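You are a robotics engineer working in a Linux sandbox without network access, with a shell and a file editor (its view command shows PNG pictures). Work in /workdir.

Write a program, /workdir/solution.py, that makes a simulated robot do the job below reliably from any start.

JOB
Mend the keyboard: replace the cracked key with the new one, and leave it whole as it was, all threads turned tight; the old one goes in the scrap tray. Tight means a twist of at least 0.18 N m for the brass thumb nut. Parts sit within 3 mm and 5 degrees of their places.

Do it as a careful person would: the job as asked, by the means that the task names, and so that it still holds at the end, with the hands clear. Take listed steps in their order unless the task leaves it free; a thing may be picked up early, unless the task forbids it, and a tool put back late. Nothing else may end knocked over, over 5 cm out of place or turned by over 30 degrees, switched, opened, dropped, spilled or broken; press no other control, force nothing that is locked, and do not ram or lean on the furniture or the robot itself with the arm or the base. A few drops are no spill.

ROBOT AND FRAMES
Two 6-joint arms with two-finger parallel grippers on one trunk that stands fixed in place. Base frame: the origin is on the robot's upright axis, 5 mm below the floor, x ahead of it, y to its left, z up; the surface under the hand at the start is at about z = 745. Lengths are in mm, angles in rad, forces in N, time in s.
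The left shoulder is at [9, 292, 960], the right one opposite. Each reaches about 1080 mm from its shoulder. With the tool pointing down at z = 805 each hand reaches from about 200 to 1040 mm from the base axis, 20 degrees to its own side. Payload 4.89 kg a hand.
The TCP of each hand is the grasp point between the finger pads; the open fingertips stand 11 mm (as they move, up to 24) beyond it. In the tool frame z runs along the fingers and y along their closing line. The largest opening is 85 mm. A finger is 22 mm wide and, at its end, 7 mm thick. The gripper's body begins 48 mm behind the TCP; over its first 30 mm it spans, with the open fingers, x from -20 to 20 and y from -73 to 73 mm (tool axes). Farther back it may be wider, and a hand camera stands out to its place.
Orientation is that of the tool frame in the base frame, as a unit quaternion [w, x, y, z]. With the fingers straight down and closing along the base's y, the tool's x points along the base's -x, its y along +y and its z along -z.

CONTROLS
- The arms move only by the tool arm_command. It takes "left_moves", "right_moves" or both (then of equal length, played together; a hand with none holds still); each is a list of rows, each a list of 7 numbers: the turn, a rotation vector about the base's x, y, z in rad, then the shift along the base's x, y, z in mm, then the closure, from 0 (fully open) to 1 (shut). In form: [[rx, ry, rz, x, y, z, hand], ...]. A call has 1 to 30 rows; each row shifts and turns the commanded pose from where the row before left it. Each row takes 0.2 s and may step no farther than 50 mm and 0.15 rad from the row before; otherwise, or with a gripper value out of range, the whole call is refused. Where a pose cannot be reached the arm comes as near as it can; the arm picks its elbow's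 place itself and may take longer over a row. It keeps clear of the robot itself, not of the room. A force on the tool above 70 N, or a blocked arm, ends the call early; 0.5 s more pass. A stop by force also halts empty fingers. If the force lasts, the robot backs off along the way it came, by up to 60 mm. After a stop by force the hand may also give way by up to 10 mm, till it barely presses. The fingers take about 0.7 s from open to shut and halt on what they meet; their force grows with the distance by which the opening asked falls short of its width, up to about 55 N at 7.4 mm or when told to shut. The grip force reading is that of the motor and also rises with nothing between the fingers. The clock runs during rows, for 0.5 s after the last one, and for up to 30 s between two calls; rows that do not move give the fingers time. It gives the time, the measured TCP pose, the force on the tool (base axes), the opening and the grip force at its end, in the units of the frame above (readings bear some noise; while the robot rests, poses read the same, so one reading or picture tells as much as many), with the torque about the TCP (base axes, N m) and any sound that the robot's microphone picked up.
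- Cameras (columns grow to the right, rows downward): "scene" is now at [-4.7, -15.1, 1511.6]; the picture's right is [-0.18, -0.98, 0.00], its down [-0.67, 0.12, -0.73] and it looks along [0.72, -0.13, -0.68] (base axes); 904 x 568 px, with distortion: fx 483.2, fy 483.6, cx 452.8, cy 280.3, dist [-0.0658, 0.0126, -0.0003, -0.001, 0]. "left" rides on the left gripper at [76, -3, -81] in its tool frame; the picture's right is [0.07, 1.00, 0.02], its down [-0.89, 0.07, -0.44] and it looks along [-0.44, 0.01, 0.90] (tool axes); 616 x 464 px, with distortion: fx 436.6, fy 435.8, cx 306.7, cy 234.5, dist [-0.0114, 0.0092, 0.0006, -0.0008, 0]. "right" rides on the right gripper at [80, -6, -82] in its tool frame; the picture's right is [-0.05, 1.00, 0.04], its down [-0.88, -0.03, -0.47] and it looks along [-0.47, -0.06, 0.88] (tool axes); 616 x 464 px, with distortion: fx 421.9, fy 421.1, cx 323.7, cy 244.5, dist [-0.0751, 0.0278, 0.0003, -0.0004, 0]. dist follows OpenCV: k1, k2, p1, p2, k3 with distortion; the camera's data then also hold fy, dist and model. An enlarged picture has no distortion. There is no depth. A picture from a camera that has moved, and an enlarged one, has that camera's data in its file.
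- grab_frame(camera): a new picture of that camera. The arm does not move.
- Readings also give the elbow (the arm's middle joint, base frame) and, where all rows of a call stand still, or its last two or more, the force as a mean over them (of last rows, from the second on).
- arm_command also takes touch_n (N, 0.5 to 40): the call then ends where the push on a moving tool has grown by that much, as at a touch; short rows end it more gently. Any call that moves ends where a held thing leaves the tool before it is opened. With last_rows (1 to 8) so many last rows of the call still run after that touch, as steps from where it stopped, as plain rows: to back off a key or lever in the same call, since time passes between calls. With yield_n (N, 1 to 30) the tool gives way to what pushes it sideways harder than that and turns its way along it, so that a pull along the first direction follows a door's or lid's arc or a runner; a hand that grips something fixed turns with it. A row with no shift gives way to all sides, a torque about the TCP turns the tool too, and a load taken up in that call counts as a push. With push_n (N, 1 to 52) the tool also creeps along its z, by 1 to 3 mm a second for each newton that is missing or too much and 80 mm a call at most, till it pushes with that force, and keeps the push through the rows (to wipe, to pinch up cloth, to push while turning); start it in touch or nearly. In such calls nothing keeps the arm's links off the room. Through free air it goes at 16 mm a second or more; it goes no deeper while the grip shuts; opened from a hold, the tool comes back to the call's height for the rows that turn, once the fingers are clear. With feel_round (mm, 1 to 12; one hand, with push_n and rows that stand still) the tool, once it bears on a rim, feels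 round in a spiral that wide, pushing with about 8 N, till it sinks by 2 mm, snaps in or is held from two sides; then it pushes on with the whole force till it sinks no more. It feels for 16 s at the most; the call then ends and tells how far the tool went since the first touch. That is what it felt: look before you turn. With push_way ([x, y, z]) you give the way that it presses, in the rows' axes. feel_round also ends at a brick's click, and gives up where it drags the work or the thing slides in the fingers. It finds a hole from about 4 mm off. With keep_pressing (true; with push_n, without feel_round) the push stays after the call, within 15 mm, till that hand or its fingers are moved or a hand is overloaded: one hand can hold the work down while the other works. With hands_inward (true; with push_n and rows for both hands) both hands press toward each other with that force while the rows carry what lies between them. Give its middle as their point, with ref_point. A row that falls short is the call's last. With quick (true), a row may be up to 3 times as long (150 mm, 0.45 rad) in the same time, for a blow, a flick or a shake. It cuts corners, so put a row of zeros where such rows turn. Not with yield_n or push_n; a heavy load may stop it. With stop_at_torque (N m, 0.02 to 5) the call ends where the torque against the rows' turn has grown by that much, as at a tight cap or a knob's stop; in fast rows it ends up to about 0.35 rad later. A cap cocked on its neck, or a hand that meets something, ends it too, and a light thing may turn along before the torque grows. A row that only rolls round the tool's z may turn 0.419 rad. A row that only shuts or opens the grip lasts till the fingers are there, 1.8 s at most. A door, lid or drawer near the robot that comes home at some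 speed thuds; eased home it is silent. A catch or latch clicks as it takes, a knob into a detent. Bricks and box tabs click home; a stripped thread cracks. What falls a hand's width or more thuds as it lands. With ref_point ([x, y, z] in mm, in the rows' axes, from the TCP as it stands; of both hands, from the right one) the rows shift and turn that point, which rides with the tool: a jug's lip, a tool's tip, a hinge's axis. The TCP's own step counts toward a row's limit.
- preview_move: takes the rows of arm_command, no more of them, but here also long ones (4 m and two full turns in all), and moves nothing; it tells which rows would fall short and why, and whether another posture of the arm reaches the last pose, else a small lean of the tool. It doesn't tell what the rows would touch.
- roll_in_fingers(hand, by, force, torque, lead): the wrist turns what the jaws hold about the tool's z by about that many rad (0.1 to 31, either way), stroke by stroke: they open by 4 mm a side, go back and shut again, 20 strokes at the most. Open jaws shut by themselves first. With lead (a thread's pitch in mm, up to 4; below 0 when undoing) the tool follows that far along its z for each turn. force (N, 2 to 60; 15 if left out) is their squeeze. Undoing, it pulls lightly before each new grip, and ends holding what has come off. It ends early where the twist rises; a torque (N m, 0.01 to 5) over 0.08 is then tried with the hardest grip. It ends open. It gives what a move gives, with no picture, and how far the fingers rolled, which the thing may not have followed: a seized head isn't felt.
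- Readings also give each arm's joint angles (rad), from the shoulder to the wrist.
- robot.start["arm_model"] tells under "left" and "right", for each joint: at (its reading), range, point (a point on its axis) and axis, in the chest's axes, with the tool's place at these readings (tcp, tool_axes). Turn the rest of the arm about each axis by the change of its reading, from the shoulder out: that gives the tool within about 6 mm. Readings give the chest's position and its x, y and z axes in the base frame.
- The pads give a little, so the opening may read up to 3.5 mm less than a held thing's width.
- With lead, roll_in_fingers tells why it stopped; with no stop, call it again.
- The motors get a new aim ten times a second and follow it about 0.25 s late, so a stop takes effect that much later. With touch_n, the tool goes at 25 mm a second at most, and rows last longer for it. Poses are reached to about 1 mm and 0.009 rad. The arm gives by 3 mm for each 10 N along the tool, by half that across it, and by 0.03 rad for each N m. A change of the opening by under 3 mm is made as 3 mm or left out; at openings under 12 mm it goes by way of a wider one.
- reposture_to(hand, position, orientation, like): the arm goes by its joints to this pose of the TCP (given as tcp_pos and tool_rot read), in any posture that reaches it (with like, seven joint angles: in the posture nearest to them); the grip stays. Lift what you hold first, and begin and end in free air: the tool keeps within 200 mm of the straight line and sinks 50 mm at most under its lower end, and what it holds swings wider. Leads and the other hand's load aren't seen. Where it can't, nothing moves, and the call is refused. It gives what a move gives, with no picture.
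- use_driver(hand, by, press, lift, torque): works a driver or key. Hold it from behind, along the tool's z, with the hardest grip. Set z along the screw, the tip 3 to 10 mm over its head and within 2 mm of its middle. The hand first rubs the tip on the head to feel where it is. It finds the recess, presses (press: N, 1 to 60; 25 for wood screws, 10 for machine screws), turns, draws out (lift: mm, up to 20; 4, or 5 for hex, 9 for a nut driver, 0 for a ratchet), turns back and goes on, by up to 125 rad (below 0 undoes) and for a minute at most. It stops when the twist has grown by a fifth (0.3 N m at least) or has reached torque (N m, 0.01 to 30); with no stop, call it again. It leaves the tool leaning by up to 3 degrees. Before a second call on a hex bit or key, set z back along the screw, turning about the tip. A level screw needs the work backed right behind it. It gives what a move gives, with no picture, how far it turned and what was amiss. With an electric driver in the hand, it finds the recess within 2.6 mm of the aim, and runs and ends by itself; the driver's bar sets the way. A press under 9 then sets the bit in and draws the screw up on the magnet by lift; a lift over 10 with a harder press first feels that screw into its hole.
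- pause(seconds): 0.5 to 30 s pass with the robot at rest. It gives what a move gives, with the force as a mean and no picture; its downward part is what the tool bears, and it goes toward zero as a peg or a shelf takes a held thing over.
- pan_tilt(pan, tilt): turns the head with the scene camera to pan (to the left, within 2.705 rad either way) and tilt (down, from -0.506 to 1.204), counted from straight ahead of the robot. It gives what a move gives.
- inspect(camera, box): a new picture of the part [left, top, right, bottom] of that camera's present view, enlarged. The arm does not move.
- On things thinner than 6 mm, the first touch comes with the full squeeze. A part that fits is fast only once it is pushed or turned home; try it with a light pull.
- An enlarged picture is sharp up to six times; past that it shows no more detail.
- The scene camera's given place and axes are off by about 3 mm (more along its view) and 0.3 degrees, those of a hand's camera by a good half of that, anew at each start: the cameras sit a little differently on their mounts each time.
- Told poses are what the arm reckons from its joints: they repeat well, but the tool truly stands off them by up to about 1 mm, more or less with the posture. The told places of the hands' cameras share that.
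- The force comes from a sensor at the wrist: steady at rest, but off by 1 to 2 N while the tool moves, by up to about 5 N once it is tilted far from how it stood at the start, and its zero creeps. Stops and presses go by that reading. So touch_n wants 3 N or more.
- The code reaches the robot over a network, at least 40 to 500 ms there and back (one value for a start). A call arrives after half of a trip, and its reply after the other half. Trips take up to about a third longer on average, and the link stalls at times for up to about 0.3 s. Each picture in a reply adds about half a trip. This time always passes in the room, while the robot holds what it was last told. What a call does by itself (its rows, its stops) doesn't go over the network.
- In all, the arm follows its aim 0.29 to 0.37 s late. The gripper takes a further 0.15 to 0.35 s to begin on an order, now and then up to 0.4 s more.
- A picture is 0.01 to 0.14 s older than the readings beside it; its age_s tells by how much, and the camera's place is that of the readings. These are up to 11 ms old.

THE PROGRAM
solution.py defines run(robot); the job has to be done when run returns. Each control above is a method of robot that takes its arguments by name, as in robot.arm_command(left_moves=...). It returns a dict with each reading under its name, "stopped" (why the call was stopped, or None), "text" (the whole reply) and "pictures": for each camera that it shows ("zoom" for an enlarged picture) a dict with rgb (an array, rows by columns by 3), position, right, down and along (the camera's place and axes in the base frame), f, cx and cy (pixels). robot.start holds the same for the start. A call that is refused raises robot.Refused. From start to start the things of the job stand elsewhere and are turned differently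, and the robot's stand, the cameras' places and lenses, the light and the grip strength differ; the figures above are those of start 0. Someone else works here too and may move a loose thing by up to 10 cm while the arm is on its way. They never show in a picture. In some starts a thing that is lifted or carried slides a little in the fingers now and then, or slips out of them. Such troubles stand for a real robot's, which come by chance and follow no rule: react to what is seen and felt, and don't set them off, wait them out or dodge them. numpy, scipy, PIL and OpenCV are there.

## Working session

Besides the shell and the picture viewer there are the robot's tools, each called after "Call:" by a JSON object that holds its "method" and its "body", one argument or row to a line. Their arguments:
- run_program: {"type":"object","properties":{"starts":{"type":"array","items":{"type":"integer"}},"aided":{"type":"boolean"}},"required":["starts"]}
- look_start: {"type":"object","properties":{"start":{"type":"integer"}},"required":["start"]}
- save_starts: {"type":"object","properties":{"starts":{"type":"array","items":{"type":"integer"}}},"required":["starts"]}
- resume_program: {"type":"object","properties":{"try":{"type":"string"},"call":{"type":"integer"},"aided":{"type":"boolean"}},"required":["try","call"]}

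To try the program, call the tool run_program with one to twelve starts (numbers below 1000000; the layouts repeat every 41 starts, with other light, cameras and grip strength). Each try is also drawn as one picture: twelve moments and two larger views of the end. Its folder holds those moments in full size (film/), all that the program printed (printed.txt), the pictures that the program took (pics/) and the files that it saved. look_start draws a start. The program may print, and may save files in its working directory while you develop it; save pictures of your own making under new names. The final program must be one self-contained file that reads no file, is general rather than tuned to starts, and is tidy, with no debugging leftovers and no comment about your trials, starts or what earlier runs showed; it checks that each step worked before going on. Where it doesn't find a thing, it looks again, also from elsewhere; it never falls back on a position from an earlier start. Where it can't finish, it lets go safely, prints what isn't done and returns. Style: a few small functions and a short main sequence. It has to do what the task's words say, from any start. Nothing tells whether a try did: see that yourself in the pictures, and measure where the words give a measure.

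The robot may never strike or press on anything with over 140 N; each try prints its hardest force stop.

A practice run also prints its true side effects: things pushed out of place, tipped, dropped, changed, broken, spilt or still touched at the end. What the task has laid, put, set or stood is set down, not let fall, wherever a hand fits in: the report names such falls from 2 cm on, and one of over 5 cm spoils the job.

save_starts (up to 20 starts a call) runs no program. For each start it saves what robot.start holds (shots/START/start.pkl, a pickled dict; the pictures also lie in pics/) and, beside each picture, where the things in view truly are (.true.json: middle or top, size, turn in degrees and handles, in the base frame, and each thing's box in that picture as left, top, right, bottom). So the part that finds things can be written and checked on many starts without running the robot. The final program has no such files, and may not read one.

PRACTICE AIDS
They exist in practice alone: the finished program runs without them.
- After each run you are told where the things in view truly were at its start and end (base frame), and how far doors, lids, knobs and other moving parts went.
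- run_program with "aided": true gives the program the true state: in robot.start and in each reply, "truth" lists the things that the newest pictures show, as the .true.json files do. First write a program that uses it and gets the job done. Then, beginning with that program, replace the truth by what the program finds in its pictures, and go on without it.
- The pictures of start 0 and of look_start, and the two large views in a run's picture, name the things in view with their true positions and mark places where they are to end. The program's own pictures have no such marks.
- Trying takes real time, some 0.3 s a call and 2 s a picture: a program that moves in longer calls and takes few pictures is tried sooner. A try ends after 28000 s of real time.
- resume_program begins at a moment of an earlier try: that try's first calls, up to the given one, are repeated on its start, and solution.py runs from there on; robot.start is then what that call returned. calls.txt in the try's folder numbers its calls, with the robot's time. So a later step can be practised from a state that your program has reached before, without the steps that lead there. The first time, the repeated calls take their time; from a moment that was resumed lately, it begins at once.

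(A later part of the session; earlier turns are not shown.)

```bash
cd /workdir && cat src/50_main* && cat src/40_bench*
```

```text
# ---------------------------------------------------------------- the job

def persist(bench, step, *parts):
    """Work at a step till it is done; after a mishap, free the hands and look for its parts again."""
    reason = "it does not stay in its place"
    for _ in range(12):
        try:
            bench.let_go()
            for part in parts:
                bench.locate(part)
            if step(*parts):
                return
        except Trouble as trouble:
            log('!! TROUBLE', trouble)  #dev
            print(f"Mishap: {trouble}.")
            reason = trouble
    raise Trouble(reason)


def repair_steps(bench):
    """The steps of the repair in their order, each with its parts."""
    board = bench.add("name board", BOARD_FACES, seat=BOARD_SEAT, entry=22)
    nuts = [bench.add("thumb nut", NUT_FACES, seat=seat, entry=14) for seat in NUT_SEATS]
    rail = bench.add("stop rail", RAIL_FACES, seat=RAIL_SEAT, entry=26)
    old = bench.add("cracked key", OLD_KEY_FACES, seat=KEY_SEAT)
    new = bench.add("new key", NEW_KEY_FACES, seat=KEY_SEAT, entry=26, spare=True)
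    tray = bench.add("scrap tray", TRAY_FACES, spare=True)
    return [*((bench.take_off, part) for part in (board, *nuts, rail)),
            (bench.scrap, old, tray),
            *((bench.put_on, part) for part in (new, rail, *nuts, board))]


def run(robot):
    spy(robot)  #dev
    bench, steps = Bench(robot), []
    try:
        bench.find_keyboard()
        persist(bench, bench.calibrate)
        steps = repair_steps(bench)
        while steps:
            persist(bench, *steps[0])
            del steps[0]
        print("The keyboard is mended.")
    except (Trouble, robot.Refused) as trouble:
        left = [f"{step.__name__.replace('_', ' ')} the {part.name}" for step, part, *_ in steps]
        print(f"Stopped: {trouble}. Not done:", ", ".join(left) or "the whole repair")
    bench.withdraw()
    final()  #dev
# ---------------------------------------------------------------- the bench

class Part:
    """A loose thing: where it is, where it belongs, which face it lies on and the ways to hold it."""

    def __init__(self, name, faces, scale, seat=np.eye(4), entry=0, spare=False):
        self.name, self.faces, self.scale, self.spare = name, faces, scale, spare
        self.kind, self.seat, self.entry = faces[0].shape, scaled(seat, scale), scale * entry
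        self.turns = [turn(z=yaw) for yaw in np.arange(0, 2 * PI, PI / 2 if self.kind is NUT else PI)]
        self.upsets = SLIDES if self.kind is NUT else SLIDES + TILTS
        self.pose, self.known, self.grip, self.hold = None, False, None, None
        self.screwed, self.tight = self.kind is NUT, self.kind is not NUT
        self.lie_on(0)

    def lie_on(self, face):
        self.face, (self.shape, width, depth, holds, self.period, self.favour) = face, self.faces[face]
        self.width, self.depth, self.corners = (self.scale * size for size in (width, depth, self.shape.corners))
        self.height = -self.corners[0, 2]
        self.grips = [turn(z=spin) @ tool_at([x, 0, 11 * abs(pitch) - self.depth], yaw, [0, pitch, 0]) @ shift(z=-fingertip(self.width))
                      for spin in np.arange(0, PI, max(self.period, PI / 4)) for (x, pitch), yaw in product(holds, (0, PI))]

    def next_face(self):
        """The face that comes next on the way to upright, and its frame in that of the present one."""
        face = self.face - 1 if self.kind is NUT else 0
        return face, scaled(self.shape.roll @ inv(self.faces[face].shape.roll), self.scale)

    def turned_like(self, pose, model):
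        """Of the poses that look like this one, that which is turned most like the model."""
        change = 0 if model is None else wrap(heading(model) - heading(pose))
        return pose @ turn(z=self.period * round(change / self.period))

    def gap(self, pose, frame, corners):
        """Seen from above, how far the part's middle line would be from the box with these corners in that frame."""
        points = carry(inv(frame) @ pose, np.linspace(self.corners[0], self.corners[-1], 15) * [1, 0, 0])
        return np.maximum(corners[0] - points, points - corners[-1])[:, :2].max(1).min()


class Bench:
    """The keyboard, its parts and the arms that work on them."""

    def __init__(self, robot):
        self.robot, self.arms, self.parts = robot, [Arm(robot, side) for side in ("left", "right")], []
        self.scene = self.overview = self.keyboard = self.seen = self.scale = None
        self.blocked = []

    def add(self, name, faces, **details):
        part = Part(name, faces, self.scale, **details)
        if not part.spare:
            part.pose, part.known = self.keyboard @ part.seat, True
        self.parts.append(part)
        return part

    def at(self, x, y, z):
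        return self.keyboard @ shift(*self.scale * np.array([x, y, z]))

    # -- getting to know the bench

    def find_keyboard(self):
        """Look for the keyboard with the scene camera, turning the head if need be."""
        for arm in self.arms:
            arm.move(shift(z=arm.rest[2, 3] - arm.tool[2, 3]) @ arm.tool)
            arm.move(arm.rest)
        for pan in None, 0, 0.5, -0.5:
            if pan is not None:
                self.robot.pan_tilt(pan=pan, tilt=0.85)
            self.scene = Camera(self.robot, "scene")
            self.overview = self.scene.look()
            guesses = search([self.overview], KEYBOARD, shift(680, 0, 745 - TABLE_LEVEL), 400, np.arange(0.92, 1.13, 0.04), 4)
            pose, scale, quality = best_fit([self.overview], KEYBOARD, guesses, [5, 5, 0, 0, 0, 0.05, 0.05], WIDE)
            log('scene keyboard', place(pose), heading(pose), scale, quality)  #dev
            if quality > 0.33:
                self.keyboard, self.scale = pose, scale
                return
        raise Trouble("the keyboard was not found")

    def keyboard_in(self, view):
        """Where the keyboard seems to be in one view."""
        found = search([view], KEYBOARD, self.keyboard, 30, [self.scale], 2, 3)
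        guesses = [(pose @ shift(y=y), scale) for (pose, scale), y in product(found, (0, -5, 5, -10, 10))]
        return best_fit([view], KEYBOARD, guesses, [3, 3, 5, 0, 0, 0.02])[0]

    def calibrate_hand(self, arm, scale_freedom):
        """Find how the hand's camera truly sits by viewing the keyboard. Returns the keyboard's pose and scale."""
        point, freedom = place(self.at(0, -70, 0)), [9, 9, 9, 0, 0, 0.05, scale_freedom]
        views = self.survey(arm, point, [(-2.4, 360, 0), (0.8, 360, 0)])
        poses = [self.keyboard_in(view) for view in views]
        if not poses:
            raise Trouble("the keyboard is out of reach")
        offset = (place(poses[-1]) - place(poses[0])) / 2
        correction, sight = shift(*offset @ views[0].eye[:3, :3]), place(poses[0]) - place(views[0].eye)
        views += self.survey(arm, point, [(2.4, 170, 0), (0, 230, -0.45), (0, 230, 0.45), (-0.8, 170, 0)])
        for view in views:
            view.eye = view.eye @ correction
        guesses = [(shift(*offset + k * sight) @ poses[0], (1 + k) * self.scale) for k in {-scale_freedom, 0, scale_freedom}]
        pose, scale, _ = best_fit(views, KEYBOARD, guesses, freedom, (4, 3, 2))
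        pose, scale, quality = fit(views, KEYBOARD, pose, scale, freedom + [1] * 3 + [0.001] * 3, np.geomspace(4, 1, 10))
        log('calibrate', arm.side, len(views), place(pose), heading(pose), scale, quality, mils(np.eye(4), inv(camera_pose(views[0].picture)) @ views[0].eye))  #dev
        keep('cal', views, KEYBOARD, pose, scale)  #dev
        arm.camera.error = inv(camera_pose(views[0].picture)) @ views[0].eye
        if quality < 0.35:
            raise Trouble("the keyboard was not recognised")
        if yellowed_key(views, pose, scale) != "D":
            raise Trouble("the cracked key is not the D key")
        return pose, scale

    def calibrate(self):
        """Measure the keyboard, and make the three cameras agree on it."""
        near, far = self.arms_by_distance(place(self.keyboard))
        self.keyboard, self.scale = self.calibrate_hand(near, 0.025)
        self.calibrate_hand(far, 0)
        self.rest()
        view = self.scene.look(carry(self.keyboard, KEYBOARD.corners))
        view.eye = shift(*place(self.keyboard) - place(self.keyboard_in(view))) @ view.eye
        if fit([view], KEYBOARD, self.keyboard, self.scale, [0] * 7 + [1, 1, 1.5] + [0.001] * 3)[2] < 0.3:
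            raise Trouble("the cameras do not agree on the keyboard")
        self.scene.error = inv(camera_pose(view.picture)) @ view.eye
        log('scene error', mils(np.eye(4), self.scene.error))  #dev
        keep('cal', [view], KEYBOARD, self.keyboard, self.scale)  #dev
        return True

    # -- moving about

    def clearance(self, arm, tool, load=None):
        """How far the arm and its load stay from the leaflet stand behind the keyboard; below 0 if out of reach."""
        links = arm.links(tool)
        if links is None:
            return -np.inf
        points = links if load is None else np.vstack([links, carry(tool, load)])
        x, y, z = carry(inv(self.at(0, 0, TABLE_LEVEL)), points).T
        gaps = np.max([abs(x) - 340, z - 290, 100 + 0.43 * z - 0.9 * y, y - 390], axis=0)
        return np.min(gaps - 45 * (np.arange(len(points)) < len(links)))

    def hover(self, tool, load=None):
        """The tool's pose raised so that its load, or the fingers, pass over the keyboard."""
        lowest = tool[2, 3] - 42 if load is None else carry(tool, load)[:, 2].min()
        return shift(z=max(self.at(0, 0, 32)[2, 3] - lowest, 0)) @ tool

    def travel(self, arm, goal):
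        """Go to the goal, over the leaflet stand where it is in the way, with the other arm at rest."""
        if goal is not arm.rest:
            self.rest(but=arm)
        load = arm.load and carry(arm.load.hold, arm.load.corners)
        line = arm.path(self.hover(arm.tool, load), goal)
        lifts = [next((z for z in range(0, 300, 20) if self.clearance(arm, shift(z=z) @ pose, load) > 0), 0) for pose in line]
        stops = [arm.tool] + [shift(z=z) @ pose for z, pose in zip(maximum_filter1d(lifts, 3), line)] + [goal]
        legs = [arm.path(a, b, 20 if arm.load else 40)[1:] for a, b in zip(stops, stops[1:]) if not np.allclose(a, b)]
        stopped = arm.follow(sum(legs, [arm.tool]))
        log('travel', arm.side, place(goal), 'lift', max(lifts), 'miss', mils(goal, arm.tool), stopped)  #dev
        if stopped or norm(place(arm.tool) - place(goal)) > 15:
            raise Trouble(f"the {arm.side} arm's way was blocked")

    def rest(self, but=None):
        for arm in self.arms:
            if arm is not but and norm(place(arm.tool) - place(arm.rest)) > 20:
                self.travel(arm, arm.rest)

    def others(self, part):
        return [other for other in self.parts if other is not part and other.known]

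    def is_free(self, part, points, margin):
        """Whether the points keep the margin from the keyboard and the other parts."""
        things = [(BODY, self.keyboard)] + [(other.shape, other.pose) for other in self.others(part) if other.kind is not TRAY]
        return not any(shape.touches(carry(inv(pose), points) / self.scale, margin) for shape, pose in things)

    def effort(self, arm, part, grip, pose):
        """How awkward it is for the arm to hold the part at the pose; infinite if it can't."""
        tool, load = pose @ grip, carry(inv(grip), part.corners)
        room = min(self.clearance(arm, tool), self.clearance(arm, shift(z=25) @ self.hover(tool, load)))
        lean, home = norm(lean_and_yaw(tool)[0]), self.is_home(part, pose)
        offset, on_stud = norm(carry(grip, fingertip(part.width) * UP)[:2]), home and part.kind is NUT
        if room < -35 or lean > 1 or (on_stud and (offset > 1 or abs(arm.roll(tool)) > 2.4)):
            return np.inf
        hand = carry(tool, np.vstack([fingers(round(part.width + 8)).points, WRIST])) + 2 * UP
        short = next((z for z in (0, part.depth - 4) if home or self.is_free(part, hand + z * UP, 2)), np.inf)
        slant = lean * (20 if on_stud else 1) + 6 * max(-tool[2, 0] - 0.45, 0)
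        return (max(20 - room, 0) + max(-20 * room, 0) + 50 * slant + 8 * short
                + 25 * offset / part.corners.max() + 0.02 * norm(place(tool) - arm.base) + abs(arm.roll(tool)))

    def stance(self, arm, part, grip):
        """The part's pose once it is gripped: level, but a key close to the keyboard tipped away from it."""
        tips = (0, -0.2, 0.2, -0.4, 0.4) if part.kind is KEY and not self.is_home(part, part.pose) else (0,)
        middle, roll = shift(z=-part.depth / 2), 0 if part.face else np.arcsin(part.pose[2, 1])
        return min((part.pose @ middle @ turn(x=tip - roll) @ inv(middle) for tip in tips),
                   key=lambda pose: self.effort(arm, part, grip, pose))

    def plan(self, part, goals, arms):
        """The easiest arm, grip and pose for taking the part to a goal, or first to a stopover if no grip serves for both ends."""
        def rate(poses):
            return np.transpose([(self.effort(arm, part, grip, pose), arm.roll(pose @ grip)) for (arm, grip), pose in zip(holds, poses)])

        def legs(a, ends):
            return [a[0] + b[0] + 3 * abs(a[1] - b[1]) for b in ends]

        holds = list(product(arms, part.grips))
        start, ends = rate(self.stance(arm, part, grip) for arm, grip in holds), [rate(repeat(goal)) for goal in goals]
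        efforts = legs(start, ends)
        stops = self.stopovers(part) if np.min(efforts, initial=np.inf) > 140 else []
        for stop in map(rate, map(repeat, stops)):
            efforts.append(legs(start, [stop])[0] + np.min(legs(stop, ends), initial=np.inf))
        if np.all(np.isinf(efforts)):
            raise Trouble(f"the {part.name} or its place is out of reach")
        pose, hold = divmod(np.argmin(efforts), len(holds))
        return *holds[hold], (goals + stops)[pose]

    # -- looking

    def survey(self, arm, point, stations):
        """Views of the point from the stations (roll of the wrist, distance, sideways lean) that the arm reaches."""
        views, bearing = [], arm.bearing(tool_at(point, 0))
        for roll, distance, sideways in stations:
            tools = [tool_at(point, bearing + roll, carry(turn(z=bearing), [sideways, -outward, 0]))
                     @ shift(0.35 * distance - 78, 0, 81 - 0.94 * distance) for outward in np.arange(0, 0.8, 0.1)]
            tool = next((tool for tool in tools if self.clearance(arm, tool) > 0), None)
            if tool is not None:
                self.travel(arm, tool)
                arm.open(85)
                views.append(arm.camera.look())
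        return views

    def arms_by_distance(self, point):
        return sorted(self.arms, key=lambda arm: norm(arm.base - point))

    def close_views(self, part, point):
        """Views of the point from several sides, by the nearest hand that can take them."""
        for arm in self.arms_by_distance(point):
< truncated lines 274-357 >
...and's camera and by the scene camera, both tied to the keyboard."""
        hand, scene = arm.camera.look(), self.scene.look(carry(part.pose, part.corners), arm)
        self.seen = fit([hand], BODY, self.keyboard, self.scale, [1, 1, 0.5, 0, 0, 0.003], FINE[1:])[0]
        fit([scene], BODY, self.seen, self.scale, [0] * 7 + [1.5, 1.5], FINE[1:])
        log('look', mils(np.eye(4), inv(self.keyboard @ part.seat) @ self.seen @ part.seat), place(inv(camera_pose(scene.picture) @ self.scene.error) @ scene.eye))  #dev
        keep('seat', [hand, scene], BODY, self.seen, self.scale, self.keyboard)  #dev
        return [hand, scene]

    def confirm(self, views, part, freedom, upsets=(shift(),)):
        """Correct the part's pose by both views, or else by the hand's alone; it counts as lost if it isn't there."""
        for chosen in views, views[:1]:
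            pose, _, quality = best_fit(chosen, part.shape, [(part.pose @ upset, self.scale) for upset in upsets], freedom)
            log('confirm', len(chosen), part.name, round(quality, 2), 'moved', mils(np.eye(4), inv(part.pose) @ pose), error(part, pose))  #dev
            keep('conf', chosen, part.shape, pose, self.scale, part.pose)  #dev
            part.known = quality > 0.27
            if part.known:
                part.pose = pose
                return
        raise Trouble(f"the {part.name} is not where it was")

    def is_bare(self, part, spot):
        """Whether the table showed one even colour round the spot where the part would lie."""
        foot = np.dstack(np.meshgrid(np.linspace(-1, 1, 30) * (part.corners.max() + 10), np.arange(-20, 21, 5), 0))
        patch = sample(self.overview.image, self.overview.pixels(carry(spot, foot)))
        return np.percentile(norm(patch - np.median(patch, axis=(0, 1)), axis=2), 95) < 0.45

    def parking(self, part, tilt=np.eye(4)):
        """Poses for the part on free places of the table beside the keyboard; the nearest are kept for the nuts."""
        columns = (-180, -210) if part.kind is NUT else np.arange(-240, -400, -50) - abs(part.shape.corners).max()
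        spots = [self.at(x, y, TABLE_LEVEL) for y, x in product(range(-175, 25, 28), columns)]
        spots = [spot for spot in spots if all(part.gap(spot, other.pose, other.corners) > 36 for other in self.others(part))]
        spots = [spot for spot in spots if all(part.gap(spot, *box) > 20 for box in self.blocked)]
        spots = [spot for spot in spots if self.is_bare(part, spot)] or spots
        return [spot @ about @ shift(z=-carry(tilt, part.corners)[:, 2].min()) @ tilt for spot, about in product(spots, part.turns)]

    # -- handling

    def is_home(self, part, pose):
        return norm(place(inv(self.keyboard @ part.seat) @ pose)[:2]) < 5

    def opening(self, part):
        """How wide to open for the part: a key's neighbours leave the fingers little room."""
        return part.width + (max(15.3 * self.scale - 12, 3.2) if part.shape is KEY and self.is_home(part, part.pose) else 8)

    def stroke(self, arm, nut, way, steps):
        """Bring the open hand to the start of a stroke about the nut's stud. Returns the stroke's poses."""
        tools = [nut.pose @ turn(z=way * angle) @ nut.grip for angle in np.linspace(0.5, -0.5, steps + 1)]
        arm.open(self.opening(nut))
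        arm.settle(tools[0])
        return tools

    def spin(self, arm, nut, way, torque):
        """Run the nut on (1) or off (-1): an upright hand rolls it, a slanting one swings round the stud."""
        if norm(lean_and_yaw(nut.grip)[0]) < 0.01:
            return arm.roll_nut(way, torque)
        for _ in range(45):
            tools = self.stroke(arm, nut, way, 7)
            arm.open(0)
            if arm.follow(tools, stop_at_torque=torque):
                break
            log('stroke', arm.tool[2, 3], arm.width, arm.twist, arm.force)  #dev
            nut.pose[2, 3] = np.clip(nut.pose[2, 3] - way / (2 * PI), *(self.seen @ nut.seat)[2, 3] + np.array([1, 6]))

    def tighten(self, arm, nut):
        """Turn the seated nut on in small steps. Returns the greatest twist (N m) that it bore,
        as a mean over ten steps, since single readings jitter under a hard grip."""
        tools, twists, borne = self.stroke(arm, nut, 1, 50), [], 0
        zero = arm.twist
        arm.open(0)
        for step in zip(tools, tools[1:]):
            if borne > 0.38 or arm.follow(step):
                break
            twists.append(arm.twist - zero)
            borne = max(borne, sum(twists[-10:]) / 10)
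        log('tighten', borne, np.round(100 * np.array(twists)).astype(int).tolist(), arm.width)  #dev
        print(f"The {nut.name} bore a twist of {borne:.2f} N m.")
        return borne

    def take(self, arm, part, grip):
        """Grip the part, unscrew it if need be, and lift it."""
        self.travel(arm, self.hover(self.stance(arm, part, grip) @ grip))
        arm.open(self.opening(part))
        leeway = ([0.35, 0.35, 3], [shift(), shift(z=5)]) if part.screwed else ([3, 3, 0.7, 0, 0, 0.02],)
        self.confirm(self.look(arm, part), part, *leeway)
        tool = self.stance(arm, part, grip) @ grip
        arm.settle(self.hover(tool))
        if arm.lower(tool, gently=8, force=5) > part.depth - 3:
            part.known = False
            raise Trouble(f"the fingers met something over the {part.name}")
        part.grip, part.hold = grip, inv(shift(z=arm.tool[2, 3] - tool[2, 3]) @ grip)
        if part.screwed:
            part.tight = False
            self.spin(arm, part, -1, torque=0.6)
        arm.open(0)
        log('grip', part.name, arm.width, part.width)  #dev
        if abs(arm.width - part.width) > 4:
            part.known = False
            raise Trouble(f"the fingers missed the {part.name}")
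        if part.screwed:
            arm.move(shift(z=3) @ arm.tool, stride=0.4)
        arm.load, part.screwed = part, False
        if arm.move(self.hover(arm.tool, carry(part.hold, part.corners)), stride=5, touch_n=15):
            arm.load, part.screwed = None, part.shape is NUT
            raise Trouble(f"the {part.name} is stuck")

    def carry_over(self, arm, goal):
        part = arm.load
        self.travel(arm, self.hover(goal @ inv(part.hold), carry(part.hold, part.corners)))
        part.pose = arm.tool @ part.hold

    def release(self, arm, part):
        """Let go, draw back, and see where the part has come to lie."""
        arm.load = None
        arm.open(self.opening(part))
        arm.move(self.hover(arm.tool), stride=12)
        upsets = part.upsets if self.is_home(part, part.pose) else [shift()]
        self.confirm(self.look(arm, part), part, [3, 3, 2, 0.02, 0.02, 0.02], upsets)

    def lay(self, arm, goal):
        """Set the held part down; a place where that fails is not tried again."""
        part = arm.load
        self.blocked.append((goal, part.corners))
        self.carry_over(arm, goal)
        if arm.lower(shift(z=-10) @ goal @ inv(part.hold), gently=25) > 28:
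            raise Trouble(f"something is in the way of the {part.name}")
        self.blocked.pop()
        part.pose = goal
        self.release(arm, part)

    def insert(self, arm, goal):
        """Bring the held part down over its pins, stud or slots.
        The last tries aim to either side along the part, where the pictures tell least."""
        part = arm.load
        slack = 10.5 * self.scale if part.shape is NUT else 7
        for aside in 0, 0, -3, 3:
            self.carry_over(arm, goal)
            self.confirm(self.look(arm, part), part, [2, 0.7, 3, 0.003, 0.05, 0.005], part.upsets)
            part.hold = inv(arm.tool) @ part.pose
            tool = self.seen @ inv(self.keyboard) @ goal @ shift(aside) @ inv(part.hold)
            arm.settle(self.hover(tool, carry(part.hold, part.corners)))
            log('aligned', mils(tool, arm.tool), error(part, arm.tool @ part.hold, True))  #dev
            for radius in 0, 1.5, 2, 2.5:
                if radius and part.shape is NUT:
                    arm.send(np.zeros((5, 6)), push_n=5, feel_round=3)
                elif radius:
                    arm.wiggle(radius)
                if arm.lower(shift(z=tool[2, 3] - 4 - arm.tool[2, 3]) @ arm.tool, part.entry + 8, 6 if radius else 4) < 4 + slack:
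                    part.pose = goal
                    return
        raise Trouble(f"the {part.name} does not go into its place")

    def screw_on(self, arm, nut):
        """Grip the nut anew, deep and true to its stud, and turn it tight."""
        arm.load, nut.screwed = None, True
        arm.open(self.opening(nut))
        seated = self.seen @ inv(self.keyboard) @ nut.pose
        nut.pose = seated @ shift(z=6)
        arm.settle(nut.pose @ nut.grip)
        self.spin(arm, nut, 1, torque=0.25)
        nut.pose = seated @ shift(z=1.5)
        nut.tight = any(self.tighten(arm, nut) > enough for enough in (0.3, 0.25, 0.2))
        nut.pose = seated

    def mount(self, arm, goal):
        part = arm.load
        self.insert(arm, goal)
        if part.shape is NUT:
            self.screw_on(arm, part)
        self.release(arm, part)
        log('mounted', part.name, mils(np.eye(4), inv(self.seen @ part.seat) @ part.pose))  #dev

    def let_go(self):
        """Lay down what the hands hold and lift them clear."""
        for arm in self.arms:
            if arm.load:
                effort, spot = self.easiest_stopover(arm, arm.load, inv(arm.load.hold))
                if effort == np.inf:
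                    raise Trouble(f"no place for the {arm.load.name} is in reach")
                self.lay(arm, spot)
            elif self.parts and self.hover(arm.tool)[2, 3] > arm.tool[2, 3] + 5:
                arm.open(arm.width + 5 * (arm.closure == 1))
                arm.move(self.hover(arm.tool), stride=12)

    def withdraw(self):
        """Move the hands clear; a part that can't be laid in a free place is set down where it is."""
        with suppress(Trouble):
            self.let_go()
        for arm in self.arms:
            with suppress(Trouble):
                if arm.load:
                    arm.lower(shift(z=-400) @ arm.tool, gently=0)
                    self.release(arm, arm.load)
        with suppress(Trouble):
            self.rest()

    def stopovers(self, part):
        """Places to lay the part down on its way, on the table or on the keyboard's cheeks."""
        perches = [self.at(x, y, -6) @ shift(z=part.height) for x, y in PERCHES.get(part.shape, [])]
        return self.parking(part) + [spot @ about for spot, about in product(perches, part.turns)]

    def easiest_stopover(self, arm, part, grip):
        """The least effort with which the arm can lay the part down, and where."""
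        return min(((self.effort(arm, part, grip, spot), spot) for spot in self.stopovers(part)), key=lambda rated: rated[0])

    def bring(self, part, goals, finish, arms=None):
        """Take the part to one of the goals and finish there, or lay it down on the way."""
        arm, grip, pose = self.plan(part, goals, arms or self.arms)
        log('== bring', part.name, arm.side, 'lean', lean_and_yaw(pose @ grip)[0], 'at', place(grip), 'to', place(inv(self.keyboard) @ pose))  #dev
        self.take(arm, part, grip)
        if any(pose is goal for goal in goals):
            finish(arm, pose)
        else:
            self.lay(arm, pose)

    def swing_over(self, nut):
        """Turn a fallen nut a quarter towards upright by swinging the hand."""
        def lay_turned(arm, goal):
            nut.hold = nut.hold @ frame
            nut.lie_on(face)
            self.lay(arm, goal @ frame)

        face, frame = nut.next_face()
        self.bring(nut, self.parking(nut, inv(frame))[::5], lay_turned)

    def hand_over(self, part):
        """Right a fallen key, rail or board: one hand holds it up, and the other takes it by its top."""
        def pass_on(_, goal):
            self.carry_over(giver, goal)
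            part.pose, part.hold = part.pose @ frame, part.hold @ frame
            part.lie_on(face)
            grip = min(part.grips, key=lambda grip: self.effort(taker, part, grip, part.pose)
                       + self.easiest_stopover(taker, part, grip)[0])
            taker.open(part.width + 20)
            taker.move(part.pose @ grip @ shift(z=-100))
            taker.move(part.pose @ grip, stride=5, touch_n=5)
            taker.open(0)
            if abs(taker.width - part.width) > 4:
                taker.open(part.width + 20)
                raise Trouble(f"the {taker.side} hand missed the {part.name}")
            giver.load, taker.load, part.hold = None, part, inv(grip)
            giver.open(giver.width + 12)
            giver.move(giver.tool @ shift(z=-100), stride=12)

        face, frame = part.next_face()
        giver, taker = sorted(self.arms, key=lambda arm: min(self.effort(arm, part, grip, self.stance(arm, part, grip))
                                                             for grip in part.grips))
        meeting = shift(480, 0, self.at(0, 0, 260)[2, 3]) @ turn(z=0.6) @ turn(x=np.sign(giver.base[1]) * PI / 4)
        goals = [meeting @ about @ inv(frame) for about in part.turns]
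        self.bring(part, [goal for goal in goals if goal[2, 2] > 0], pass_on, [giver])

    # -- the steps of the job: each tells whether it is done, and works towards that if it isn't

    def take_off(self, part):
        done = part.gap(part.pose, self.keyboard, self.scale * BODY.corners) > 0
        return done or self.bring(part, self.parking(part), self.lay)

    def put_on(self, part):
        if part.face:
            return self.swing_over(part) if part.kind is NUT else self.hand_over(part)
        miss = step_between(np.eye(4), inv(self.seen @ part.seat) @ part.pose)
        angles = [0.08, 0.08, PI] if part.shape is NUT else [0.08, 0.04, 0.04]
        done = np.all(abs(miss[:5]) < [*angles, 2.5, 2.5]) and miss[5] < 3.5 and part.tight
        turns = part.turns if part.shape is NUT else [np.eye(4)]
        return done or self.bring(part, [self.keyboard @ part.seat @ about for about in turns], self.mount)

    def scrap(self, part, tray):
        def is_inside():
            corners = carry(inv(tray.pose) @ part.pose, part.corners)
            return np.all(abs(corners[:, :2]) < tray.corners[-1, :2]) and corners[:, 2].mean() < 0

        def lay_in_tray(arm, goal):
            inside = inv(tray.pose) @ goal
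            self.carry_over(arm, goal)
            self.confirm(self.look(arm, tray), tray, [3, 3, 0.5, 0, 0, 0.02])
            tray.known = False         # it gets a closer look once the hand is empty,
            self.lay(arm, tray.pose @ inside)
            part.known = is_inside()   # and so does the key if it seems to have missed

        return is_inside() or self.bring(part, [tray.pose @ about @ shift(10 * self.scale, y, part.height - 22 * self.scale)
                                                for about, y in product(part.turns, (-8, 8))], lay_in_tray)
```

```bash
cd /workdir && cat dev/R.sh && dev/R.sh 056_start740 295 347 | cut -c1-220 | head -90; sed -n 1,80p dev/lib.py
```

```text
#!/bin/bash
# R.sh run from to [pattern]
awk -v a=$2 -v b=$3 '$1>=a && $1<=b' /workdir/runs/$1/log.txt | grep -E "${4:-.}" | sed 's/\[ */[/g; s/  */ /g; s/\. / /g; s/\.\]/]/g' | cut -c1-${5:-140}; echo
 295 1412 open 16.700 0 8.400
 295 1412 grip name board 8.400 8.634
 297 1422 travel left [481.1 80.8 886.9] lift 0 miss [2.8 0.3 -2.6 0.4 -0.2 -1.3] None
 299 1422 look [0 0 4.9 -0.1 -0.2 0.8] [-0.7 -1.5 -0 ]
 299 1422 confirm 2 name board 0.380 moved [3.6 5.1 1.5 2.3 0.3 1.1] ERR [0.5 0.2 1.1] tilt 0
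 300 1424 aligned [2.6 -0.1 -5.9 0.3 -0.5 40.5] 
 301 1427 lower 23.600 [1.7 1 0.6] 8.400
 304 1438 lower 3.800 [1.9 1 0.6] 8.400
 305 1440 open 8.400 16.634 16.700
 308 1442 look [0 0 5.1 0.2 -0.1 1 ] [0.1 -0.6 0 ]
 308 1442 confirm 2 name board 0.460 moved [-131.6 -3.7 -3.4 4.5 0 8.2] ERR [4.7 -5.1 8 ] tilt 0
 308 1442 mounted name board [-131.6 -3.4 -8.6 4.3 0.1 7.2]
 308 1442 == bring name board left lean [-0 -0 0] at [-0 0 -3.7] to [-0 -100.9 42.1]
 309 1444 travel left [480.2 76.1 883.9] lift 0 miss [1 0.5 3.4 0.1 0.5 -0 ] None
 311 1444 look [0 0 5.4 0 0 0.5] [-0.1 -0.4 -0 ]
 311 1444 confirm 2 name board 0.450 moved [0 0 -0.6 -0.2 0.2 -0.5] ERR [4.4 -4.9 7.5] tilt 0
 312 1448 lower 0.100 [0.9 0.7 1.7] 16.700
 313 1450 open 16.700 0 8.700
 313 1450 grip name board 8.700 8.634
 315 1454 travel left [481.1 80.8 886.9] lift 0 miss [-1.3 -1.5 0.2 0.1 -0.1 0.1] None
 317 1454 look [0 0 5.4 0.1 -0.4 0.9] [-0.1 -0.5 0 ]
 317 1454 confirm 2 name board 0.440 moved [3.6 3.4 1.2 -4.3 -0.4 -8.4] ERR [1.1 -0 -1.1] tilt 0
 320 1459 aligned [-2.4 5 4.5 -0.5 0.1 40.6] 
 321 1462 lower 23.800 [1.4 1 0.7] 8.400
 324 1473 lower 2.600 [1.4 1.1 1 ] 8.400
 325 1474 open 8.400 16.634 16.700
 328 1476 look [0 0 4.6 0.3 -0 0.5] [0.2 -0.5 0 ]
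 328 1476 confirm 2 name board 0.450 moved [-131 -8 -7.2 2.9 0.1 7.9] ERR [4.1 -5.2 7.7] tilt 0
 328 1476 mounted name board [-131 -7.7 -11.8 2.6 0.1 7.4]
 328 1476 == bring name board left lean [-0 -0 0] at [-0 0 -3.7] to [-0 -100.9 42.1]
 329 1478 travel left [479.9 77.7 883.9] lift 0 miss [-4.3 -1.1 -0.3 0.4 -0.6 -0.2] None
 331 1478 look [0 0 5 0.3 -0 0.2] [0.3 -0.3 0 ]
 331 1478 confirm 2 name board 0.450 moved [0 0 -0.1 1.7 -0.3 -0 ] ERR [5.8 -5.4 7.6] tilt 0
 333 1484 lower 0.700 [0.7 0.6 1.1] 16.700
 334 1486 open 16.700 0 8.700
 334 1486 grip name board 8.700 8.634
 336 1490 travel left [481.1 80.8 887.5] lift 0 miss [-2.6 -3.1 0.2 0.4 0.3 0.3] None
 338 1490 look [0 0 5.5 0.2 -0.4 0.9] [-0 -0.6 -0 ]
 338 1490 confirm 2 name board 0.420 moved [3.6 14.1 2.3 -4 -0.1 -8.1] ERR [0.6 -0.4 -0.6] tilt 1
 341 1494 aligned [-5.5 0 -2.9 0.5 0.6 40.5] 
 342 1500 lower 2.900 [0.4 0.9 0.8] 8.400
 343 1502 open 8.400 16.634 17.300
 346 1503 look [0 0 4.1 0.2 -0.3 0.7] [0.1 -0.3 -0 ]
 346 1503 confirm 2 name board 0.460 moved [-1.6 -34.1 -5.4 -1.7 -0.1 0 ] ERR [0.2 -1.2 0.2] tilt 0
 346 1503 mounted name board [-1.6 -34.1 -9.5 -1.9 0.2 -0.7]
 347 1508 travel left [429.9 470.1 1200.1] lift 0 miss [-2 2 -0 -0.6 -0.7 -0.3] None
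 347 1508 END cpu 71.037

import sys,glob,pickle,time,json
sys.path.insert(0,'/workdir/dev')
import vis
for f in sorted(glob.glob('/workdir/src/*.py')): exec(compile(open(f).read(),f,'exec'))
exec(open("/workdir/dev/spy.py").read())
np.set_printoptions(suppress=True,precision=2,linewidth=200)
def tkb(s):
    o,y,sc=vis.true_frame(s); return shift(*o)@turn(z=y),sc
def load(s):
    V=pickle.load(open(sorted(glob.glob(f'/workdir/runs/*_start{s}/views.pkl'))[-1],'rb'))
    return {k:View(*v) for k,v in V.items()}
def draw(view,items,k=1,crop=None,gamma=.7):
    im=(255*(view.picture['rgb']/255.)**gamma).astype('u1')[...,::-1]
    im=cv2.resize(im,None,fx=k,fy=k,interpolation=cv2.INTER_CUBIC)
    for shape,pose,sc in items:
        i,p,a,sg=edges(view,shape,pose,sc)
        for q,s in zip(view.pixels(p),sg):
            cv2.circle(im,tuple(np.round(((q+.5)*k-.5)*16).astype(int)),16,(255,255,0) if s==0 else (0,255,0),-1,cv2.LINE_AA,4)
    return im
def grid(ims,cols,out='/tmp/a.png',size=None):
    if size: ims=[cv2.resize(i,size,interpolation=cv2.INTER_AREA) for i in ims]
    ims=ims+[0*ims[0]]*(-len(ims)%cols)
    cv2.imwrite(out,np.vstack([np.hstack(ims[i:i+cols]) for i in range(0,len(ims),cols)]))
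def edge_report(shape,cases,minn=20,skip=lambda k:False):
    """per edge: outward offset and z offset"""
    lab=[]
    j=0
    for k,(o,z0,z1,t) in enumerate(shape.prisms):
        for e in range(len(o)):
            for zz in (z0,z1):
                d=unit(o[(e+1)%len(o)]-o[e])
                while j<len(shape.points) and shape.points[j,2]==zz and np.allclose(shape.tangents[j,:2],d):
                    lab.append((k,e if len(o)==4 else -1,zz)); j+=1
    A={}
    for v,pose,sc in cases:
        idx,px,n,g,w=match(v,shape,pose,sc,2.0)
        P=shape.points[idx];out=np.cross(shape.tangents[idx],UP)
        f=lambda Q:((v.pixels(carry(pose,sc*Q))-px)*n).sum(1)
        r=f(P);J=np.c_[f(P+out)-r,f(P+UP)-r,f(P+[1,0,0])-r,f(P+[0,1,0])-r]
        for i,a,b,c in zip(idx,J,r,w): A.setdefault(lab[i],[]).append([*a,b,c])
    res={}
    for k in sorted(A):
        M=np.array(A[k])
        if len(M)<minn or skip(k): continue
        J=M[:,:4] if k[1]<0 else M[:,:2]; x=np.zeros(J.shape[1])
        for wd in (3,2,1,1,.6,.6,.6):
            w=M[:,5]/(1+((M[:,4]+J@x)/wd)**2)**2; x=-np.linalg.solve((J.T*w)@J+.1*np.eye(len(x)),(J.T*w)@M[:,4])
        o=shape.prisms[k[0]][0]
        if k[1]<0: c=o.mean(0); s=f'r{norm(o[0]-c)+x[0]:.2f} c({c[0]+x[2]:.2f},{c[1]+x[3]:.2f})'
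        else: s=['y0','x1','y1','x0'][k[1]]+'=%.1f'%[o[0,1]-x[0],o[1,0]+x[0],o[2,1]+x[0],o[0,0]-x[0]][k[1]]
        res.setdefault(k[0],[]).append(f'{s} z{k[2]+x[1]:.1f} q{w.mean():.1f}')
    for k in res: print(k,' | '.join(res[k]))
def undist(p):
    K=np.array([[p['f'],0,p['cx']],[0,p['fy'],p['cy']],[0,0,1]]);K2=K.copy();K2[1,1]=K[0,0]
    return dict(p,rgb=cv2.undistort(p['rgb'],K,np.array(p['dist']),None,K2))
def start(s): return pickle.load(open(f'/workdir/shots/{s%41}/start.pkl','rb'))
def fits(run):
    out=[]
    with open(glob.glob(f'/workdir/runs/{run}*/fits.pkl')[0] if not run[-1].isdigit() or '_' not in run else f'/workdir/runs/{run}/fits.pkl','rb') as f:
        while True:
            try: c,tag,vs,name,pose,sc,prior,tr=pickle.load(f)
            except EOFError: break
            out.append(dict(call=c,tag=tag,raw=vs,name=name,shape=eval(name),pose=pose,sc=sc,prior=prior,truth=tr))
    return out
def views(f): return [View(dict(p,rgb=cv2.imdecode(p['rgb'],1)),e,t,w) for p,e,t,w in f['raw']]
def orth(v,P,S,z,ra,rb,res=.1,grid=10):
    pic=dict(v.picture,position=place(v.eye),right=v.eye[:3,0],down=v.eye[:3,1],along=v.eye[:3,2])
    return vis.ortho(pic,carry(P,S*np.array([0,0,z])),S*P[:3,0],S*P[:3,1],ra,rb,res=res,grid=grid)
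def zoom(v,shape,pose,sc,r=30,k=7,marks=True):
    x,y=v.pixels(carry(pose,sc*shape.corners.mean(0))).astype(int)
    p=dict(v.picture); p['rgb']=np.pad(p['rgb'],((r,r),(r,r),(0,0)))[y:y+2*r,x:x+2*r]; p['cx']-=x-r; p['cy']-=y-r
    return draw(View(p,v.eye,v.tool,v.width),[(shape,pose,sc)]*marks,k)
```

```bash
cd /workdir && cat src/00_head.py src/10_shapes.py src/25_fit.py
```

```text
"""Replace the cracked D key of the one-octave keyboard.

The name board, the thumb nuts and the stop rail come off and wait on the table, the
cracked key goes to the scrap tray, the new key onto its pins, and all goes back on.
Things are found by matching the edges of simple solid models to the pictures.
Poses are 4 x 4 matrices in the base frame; lengths are in mm, angles in rad.
"""
from collections import namedtuple
from contextlib import suppress
from functools import cache
from itertools import product, repeat

import cv2
import numpy as np
from numpy.linalg import inv, norm
from scipy.ndimage import maximum_filter1d
from scipy.spatial.transform import Rotation

PI = np.pi
UP = np.array([0.0, 0.0, 1.0])


class Trouble(Exception):
    """A step did not work."""


# ---------------------------------------------------------------- poses

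def shift(x=0.0, y=0.0, z=0.0):
    pose = np.eye(4)
    pose[:3, 3] = x, y, z
    return pose


def turn(x=0.0, y=0.0, z=0.0):
    pose = np.eye(4)
    pose[:3, :3] = cv2.Rodrigues(np.array([x, y, z], float))[0]
    return pose


def scaled(pose, scale):
    return shift(*(scale - 1) * place(pose)) @ pose


def place(pose):
    return pose[:3, 3]


def heading(pose):
    return np.arctan2(pose[1, 0], pose[0, 0])


def carry(pose, points):
    return np.asarray(points) @ pose[:3, :3].T + place(pose)


def step_between(a, b):
    """The turn and the shift, in base axes, that lead from pose a to pose b."""
    return np.r_[Rotation.from_matrix(b[:3, :3] @ a[:3, :3].T).as_rotvec(), place(b) - place(a)]


def unit(vectors):
    return vectors / (norm(vectors, axis=-1, keepdims=True) + 1e-12)


def wrap(angle):
    return (angle + PI) % (2 * PI) - PI


DOWN = turn(y=PI)


# ---------------------------------------------------------------- shapes

BLACK, CASE, BROWN, GREY, WOOD, WHITE = -2.0, -1.5, -0.2, 0.0, 0.4, 1.5   # rough lightness


def box(x0, x1, y0, y1, z0, z1, tone):
    return np.array([[x0, y0], [x1, y0], [x1, y1], [x0, y1]], float), z0, z1, tone


def bar(x, half, y0, y1, z0, z1, tone):
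    return box(x - half, x + half, y0, y1, z0, z1, tone)


def disc(x, y, radius, z0, z1, tone):
    angles = np.arange(20) * PI / 10
    return np.c_[x + radius * np.cos(angles), y + radius * np.sin(angles)], z0, z1, tone


def hole(x, y, radius, z=0):
    return disc(x, y, radius, z - 0.5, z + 0.02, BLACK)


class Shape:
    """A union of upright convex prisms (outline, foot, top, tone), turned by `roll`, with points along its edges."""

    def __init__(self, prisms, spacing=4, roll=np.eye(4)):
        self.prisms, self.roll, self.solids, rows = prisms, roll, [], []
        for outline, z0, z1, tone in prisms:
            foot, top = (carry(roll, np.insert(outline, 2, z, axis=1)) for z in (z0, z1))
            sides, axis = np.roll(foot, -1, axis=0) - foot, roll[:3, 2]
            normals = np.vstack([unit(np.cross(sides, axis)), axis, -axis])
            self.solids.append((normals, (np.vstack([foot, top]) @ normals.T).max(0), tone))
            for corner, side in zip([*foot, *top, *foot], [*sides, *sides, *top - foot]):
                count = 0 if norm(side[:2]) < 0.6 else 1 if norm(side) < 4 else int(np.ceil(8 * norm(side) ** 0.5 / spacing))
                rows += [[*corner + side * (k + 1) / (count + 1), *unit(side)] for k in range(count)]
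        self.points, self.tangents = np.hsplit(np.array(rows), 2)
        self.corners = np.array(list(product(*zip(self.points.min(0), self.points.max(0)))))

    def cast(self, eye, points, up=UP):
        """For rays from the eye through the points: the first hit (1 at the point) and its lightness."""
        rays = points - eye
        depth, light = np.full(len(rays), np.inf), np.full(len(rays), np.nan)
        for normals, offsets, tone in self.solids:
            slope = normals @ rays.T + 1e-9
            crossing = (offsets - normals @ eye)[:, None] / slope
            entries = np.where(slope < 0, crossing, 0)
            entry = entries.max(0)
            hit = (entry < np.where(slope > 0, crossing, np.inf).min(0)) & (entry < depth)
            depth[hit] = entry[hit]
            light[hit] = tone + 0.3 * ((normals @ up)[entries.argmax(0)[hit]] - 1)
        return depth, light

    def touches(self, points, margin):
        near = points[np.all((points > self.corners[0] - margin) & (points < self.corners[-1] + margin), axis=1)]
        return len(near) and any(np.all(near @ normals.T < offsets + margin, axis=1).any() for normals, offsets, _ in self.solids)


def moved(shape, pose):
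    return [(carry(pose, np.c_[outline, 0 * outline[:, 0]])[:, :2], z0 + pose[2, 3], z1 + pose[2, 3], tone)
            for outline, z0, z1, tone in shape.prisms]


def rolled(shape, before, after, **angle):
    """The shape turned over about a point that lies so far below its top, before and after."""
    return Shape(shape.prisms, roll=shift(z=-after) @ turn(**angle) @ shift(z=before))


def fingertip(width):
    """How far the fingertips stand beyond the TCP at this opening."""
    return np.sqrt(57 ** 2 - (width / 2 - 5) ** 2) - 32.6


@cache
def fingers(width):
    tip, half = fingertip(width), width / 2
    links = [(12, half - 0.5, half + 8, 0, 40), (14, half, half + 20, 33, 46), (20, half - 2, half + 33, 45, 68),
             (20, 0, half / 2 + 48, 68, 90), (38, 0, 68, 90, 130)]
    return Shape([box(-x, x, *sorted([side * y0, side * y1]), tip - back, tip - front, BLACK)
                  for (x, y0, y1, front, back), side in product(links, (-1, 1))], spacing=12)


# Points that fill the room taken by the wrist and the hand's camera, in the tool's frame.
WRIST = np.array(list(product(np.linspace(-65, 100, 12), np.linspace(-40, 40, 6), np.linspace(-200, -80, 7))))

# Parts at their nominal size: x runs along the part, the origin is on its top.
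KEY = Shape([box(-112, 140.2, -6.4, 6.4, -30, -12, WOOD), box(-112, -34, -6.4, 6.4, -13.5, -11.9, WHITE),
             box(-159.8, -112, -11.1, 11.1, -30, -12, WOOD), box(-159.8, -112, -11.1, 11.1, -13.5, -11.9, WHITE),
             box(-13.8, 13.8, -6.4, 6.4, -12, 0, BROWN), hole(0, 0, 2.8)])
RAIL = Shape([box(-112.5, 112.5, -12, 12, -12, 0, BROWN), hole(-99.6, 0, 3.7), hole(99.6, 0, 3.7)])
BOARD = Shape([box(-106.5, 106.5, -4, 4, -45, 0, BLACK)])
NUT = Shape([disc(0, 0, 12.2, -10, 0, BROWN), disc(0, 0, 7.3, -14, -10, GREY), hole(0, 0, 3.1), hole(0, 0, 3.1, -13.52)])
TRAY = Shape([box(-168.5, 168.5, -44, 44, -25, 0, GREY), box(-165.5, 165.5, -41, 41, -0.5, 0.02, BLACK)])

# The ways a part can lie, upright first: its width between the fingers, how deep they go,
# their holds (x and pitch), the turn after which it looks the same, and the weight of a match with it.
Face = namedtuple("Face", "shape width depth holds period favour", defaults=[1])
ROUND = 0.01
MIDDLE = [(0, pitch) for pitch in np.linspace(-0.45, 0.45, 7)]
OFF_MIDDLE = [(x, 0) for x in (-80, -40, 40, 80)]
FAR_OFF = [(way * x, way * pitch) for way, (x, pitch) in product((-1, 1), [(25, 0.45), (40, 0.6), (70, 0.7)])]
BY_WALL = [(0, 0), (-4, -0.2), (4, 0.2)]
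ASLANT = [(0, pitch) for pitch in (-0.3, -0.15, 0.15, 0.3)]
PAST_PINS = [(np.copysign(min(14.5, 22 - 40 * abs(pitch)), pitch + 0.01), pitch) for _, pitch in MIDDLE]
KEY_SIDES = [Face(rolled(KEY, 21, 6.4, x=angle), 18, 12, OFF_MIDDLE, 2 * PI) for angle in (-PI / 2, PI / 2)]
OLD_KEY_FACES = [Face(KEY, 12.8, 11, PAST_PINS, 2 * PI), *KEY_SIDES]
NEW_KEY_FACES = [Face(KEY, 12.8, 13, MIDDLE, 2 * PI), *KEY_SIDES]
BOARD_FACES = [Face(BOARD, 8, 26, MIDDLE + FAR_OFF, PI),
               *(Face(rolled(BOARD, 22.5, 4, x=angle), 45, 7, OFF_MIDDLE, PI) for angle in (-PI / 2, PI / 2))]
NUT_FACES = [Face(NUT, 24, 12, BY_WALL + ASLANT, ROUND, favour=0.85),
             Face(rolled(NUT, 5, 12, y=PI / 2), 24, 20, BY_WALL + [(0, PI / 4)], 2 * PI),
             Face(rolled(NUT, 5, 5, y=PI), 24, 9, BY_WALL + [(-5, PI / 4)], ROUND)]
RAIL_FACES = [Face(RAIL, 24, 11, MIDDLE + FAR_OFF, PI), Face(rolled(RAIL, 6, 12, x=PI / 2), 12, 16, OFF_MIDDLE, PI)]
TRAY_FACES = [Face(TRAY, 0, 0, [], PI)]

# The ways a part may have slid in the fingers or be stuck over its seat.
SLIDES = [shift(x, 0, z) for x, z in product((0, -4, 4), (0, -4))] + [shift(z=5), shift(z=10)]
TILTS = [shift(z=z) @ turn(y=way * z / 100) for z, way in product((5, 10), (-1, 1))]

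# The keyboard's frame: x from C to B, y to the back, the origin in the middle of the stop rail.
KEY_SEAT = shift(-46.9, -65.7, 0) @ turn(z=PI / 2)
RAIL_SEAT = shift(0, 0, 6)
BOARD_SEAT = shift(0, -93.5, 39)
NUT_SEATS = shift(-99.6, 0, 20), shift(99.6, 0, 20)
PERCHES = {KEY: [(-35, 45), (35, 45)], BOARD: [(0, 45), (0, -200)], RAIL: [(0, 45), (0, -200)],
           NUT: list(product((-98, 98), (-200, -45, 45)))}
TABLE_LEVEL = -59.8
HEADS = 23.45 * np.arange(-3, 4)
NATURALS = -75.05, -46.9, -18.85, -5.15, 21.6, 48.35, 75.05
SHARPS = -60.8, -32.7, 8.35, 35.05, 61.7
CHEEKS = Shape([bar(x, 15, -230, 81.3, -50, -6, CASE) for x in (-98.25, 98.25)]
               + [bar(x, 13.4, -105, -81.5, -6, 15, CASE) for x in (-99.1, 99.1)])
BODY = Shape(CHEEKS.prisms
             + [disc(x, 0, 3, -6, 19.5, GREY) for x in (-99.6, 99.6)]
             + [bar(x, 11.1, -225.5, -177.5, -30, -12, WHITE) for x in HEADS]
             + [bar(x, 6.3, -177.5, -99.5, -30, -12, WHITE) for x in NATURALS]
             + [bar(0, 83, -225, 74, -50, -15, CASE), bar(0, 81.4, -99.5, 74.5, -30, -12, WOOD)]
             + [bar(x, 4.7, -174, -101.8, -15, 0, BLACK) for x in SHARPS]
             + [bar(x, 6.3, -79.5, -51.9, -12, 0, BROWN) for x in NATURALS]
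             + [hole(x, -65.7, 2.8) for x in NATURALS], spacing=6)
KEYBOARD = Shape(BODY.prisms + moved(RAIL, RAIL_SEAT) + moved(BOARD, BOARD_SEAT)
                 + [moved(NUT, seat)[0] for seat in NUT_SEATS], spacing=6)


WIDE, FINE = (10, 8, 6, 4, 3), (6, 4, 2.5, 1.5, 1, 1)   # how far to look for edges, round by round


def edges(view, shape, pose, scale, framed=True):
    """The shape's edge points that the view shows: indices, base points, sideways steps and signs of contrast."""
    eye = carry(inv(pose), place(view.eye)) / scale
    rays = shape.points - eye
    length = norm(rays, axis=1)
    aside = unit(np.cross(rays, shape.tangents)) * length[:, None] / view.picture["f"]
    probes = np.vstack([shape.points + k * aside for k in (0, -1, 1)])
    (depth, _, _), (_, before, after) = (x.reshape(3, -1) for x in shape.cast(eye, probes, pose[2, :3]))
    contrast = np.nan_to_num(after) - np.nan_to_num(before)
    points = carry(pose, scale * shape.points)
    seen = (depth > 1 - 0.6 / length) & ((abs(contrast) > 0.1) | (np.isnan(before) != np.isnan(after)))
    index = np.flatnonzero(seen & view.shows(points) if framed else seen)
    signs = np.sign(contrast) * (abs(contrast) > 0.95)
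    return index, points[index], scale * aside[index] @ pose[:3, :3].T, signs[index]


def match(view, shape, pose, scale, reach):
    """The picture's edges within reach (mm) of the shape's: indices, pixels, normals, mm a pixel and strengths."""
    index, points, aside, signs = edges(view, shape, pose, scale)
    if not len(index):
        return index, np.zeros((0, 2)), np.zeros((0, 2)), np.zeros(0), np.zeros(0)
    pixels = view.pixels(points)
    along = unit(view.pixels(points + shape.tangents[index] @ pose[:3, :3].T) - pixels)
    normals = along[:, ::-1] * [-1, 1]
    normals *= np.sign(((view.pixels(points + aside) - pixels) * normals).sum(1))[:, None]
    grain = carry(inv(view.eye), points)[:, 2] / view.picture["f"]
    span = np.maximum(reach / grain, 2.0)
    steps = np.arange(-int(2 * span.max()) - 2, int(2 * span.max()) + 3) / 2
    line = pixels[:, None] + steps[:, None] * normals[:, None]
    profiles = np.array([sample(view.image, line + k * along[:, None]) for k in (-1, 0, 1)])
    slope, skew = np.mean(profiles[:, :, 2:] - profiles[:, :, :-2], axis=0), (profiles[2] - profiles[0])[:, 1:-1]
    strength = norm(slope, axis=2) * (slope.sum(2) * signs[:, None] >= 0)
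    peak = (strength[:, 1:-1] >= strength[:, :-2]) & (strength[:, 1:-1] > strength[:, 2:])
    peak &= (strength > norm(skew, axis=2))[:, 1:-1]
    merit = peak * np.sqrt(strength[:, 1:-1]) * np.maximum(1 - (steps[2:-2] / span[:, None]) ** 2, 0)
    best, rows = merit.argmax(1), np.arange(len(index))
    a, b, c = (strength[rows, best + k] for k in range(3))
    offset = steps[best + 2] + np.clip((c - a) / (4 * np.maximum(2 * b - a - c, 1e-6)), -0.25, 0.25)
    return index, pixels + offset[:, None] * normals, normals, grain, (merit.max(1) > 0) * b ** 2 / (b ** 2 + 0.04 ** 2)


def nudge(values):
    return shift(*values[:3]) @ turn(*values[3:6])


def fit(views, shape, pose, scale, freedom, reaches=FINE):
    """Refine a pose. `freedom` gives the expected size of each unknown: shift and turn in the shape's
    axes, then optionally its scale and the shift and turn of the camera (which corrects the views).
    Returns the pose, the scale and the share of the edges that agree with the pictures:
    of those along the shape or of those across it, whichever is less (of all for the tray, whose ends may be hidden)."""
    freedom = np.r_[freedom, np.zeros(13 - len(freedom))]
    basis, total = np.diag(freedom)[freedom > 0], 0

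    def misses(change):
        points = carry(pose @ nudge(change), scale * (1 + change[6]) * shape.points)
        return np.concatenate([((project(view.picture, view.eye @ nudge(change[7:]), points[index]) - pixels) * normals).sum(1)
                               for view, (index, pixels, normals, _, _) in zip(views, found)])

    for reach in reaches:
        found = [match(view, shape, pose, scale, reach) for view in views]
        grain, trust = (np.concatenate([x[k] for x in found]) for k in (3, 4))
        if len(trust) < 8:
            return pose, scale, 0.0
        start = left = misses(np.zeros(13))
        slopes = np.transpose([(misses(0.01 * row) - start) / 0.01 for row in basis])
        for slack in (1.0, 0.5, 0.25, 0.25):
            width = np.maximum(slack * reach / grain, 0.5)
            weighted = slopes.T * trust / (1 + (left / width) ** 2) ** 2
            step = -np.linalg.solve(weighted @ slopes + np.eye(len(basis)), weighted @ start + total)
            left = start + slopes @ step
        change, total = step @ basis, total + step
        pose, scale = pose @ nudge(change), scale * (1 + change[6])
        for view in views:
            view.eye = view.eye @ nudge(change[7:])
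    agreement = trust * np.exp(-(left / np.maximum(0.7 / grain, 1.0)) ** 2)
    along = shape.tangents[np.concatenate([x[0] for x in found]), 0] ** 2
    shares = [np.ones_like(along)] if shape is TRAY else [along, 1 - along]
    return pose, scale, min(agreement @ share / (share.sum() + 1) for share in shares)


def best_fit(views, shape, guesses, freedom, reaches=FINE):
    fits = [fit(views, shape, pose, scale, freedom, reaches) for pose, scale in guesses]
    return max(fits, key=lambda found: found[2], default=(np.eye(4), 1, 0))
```

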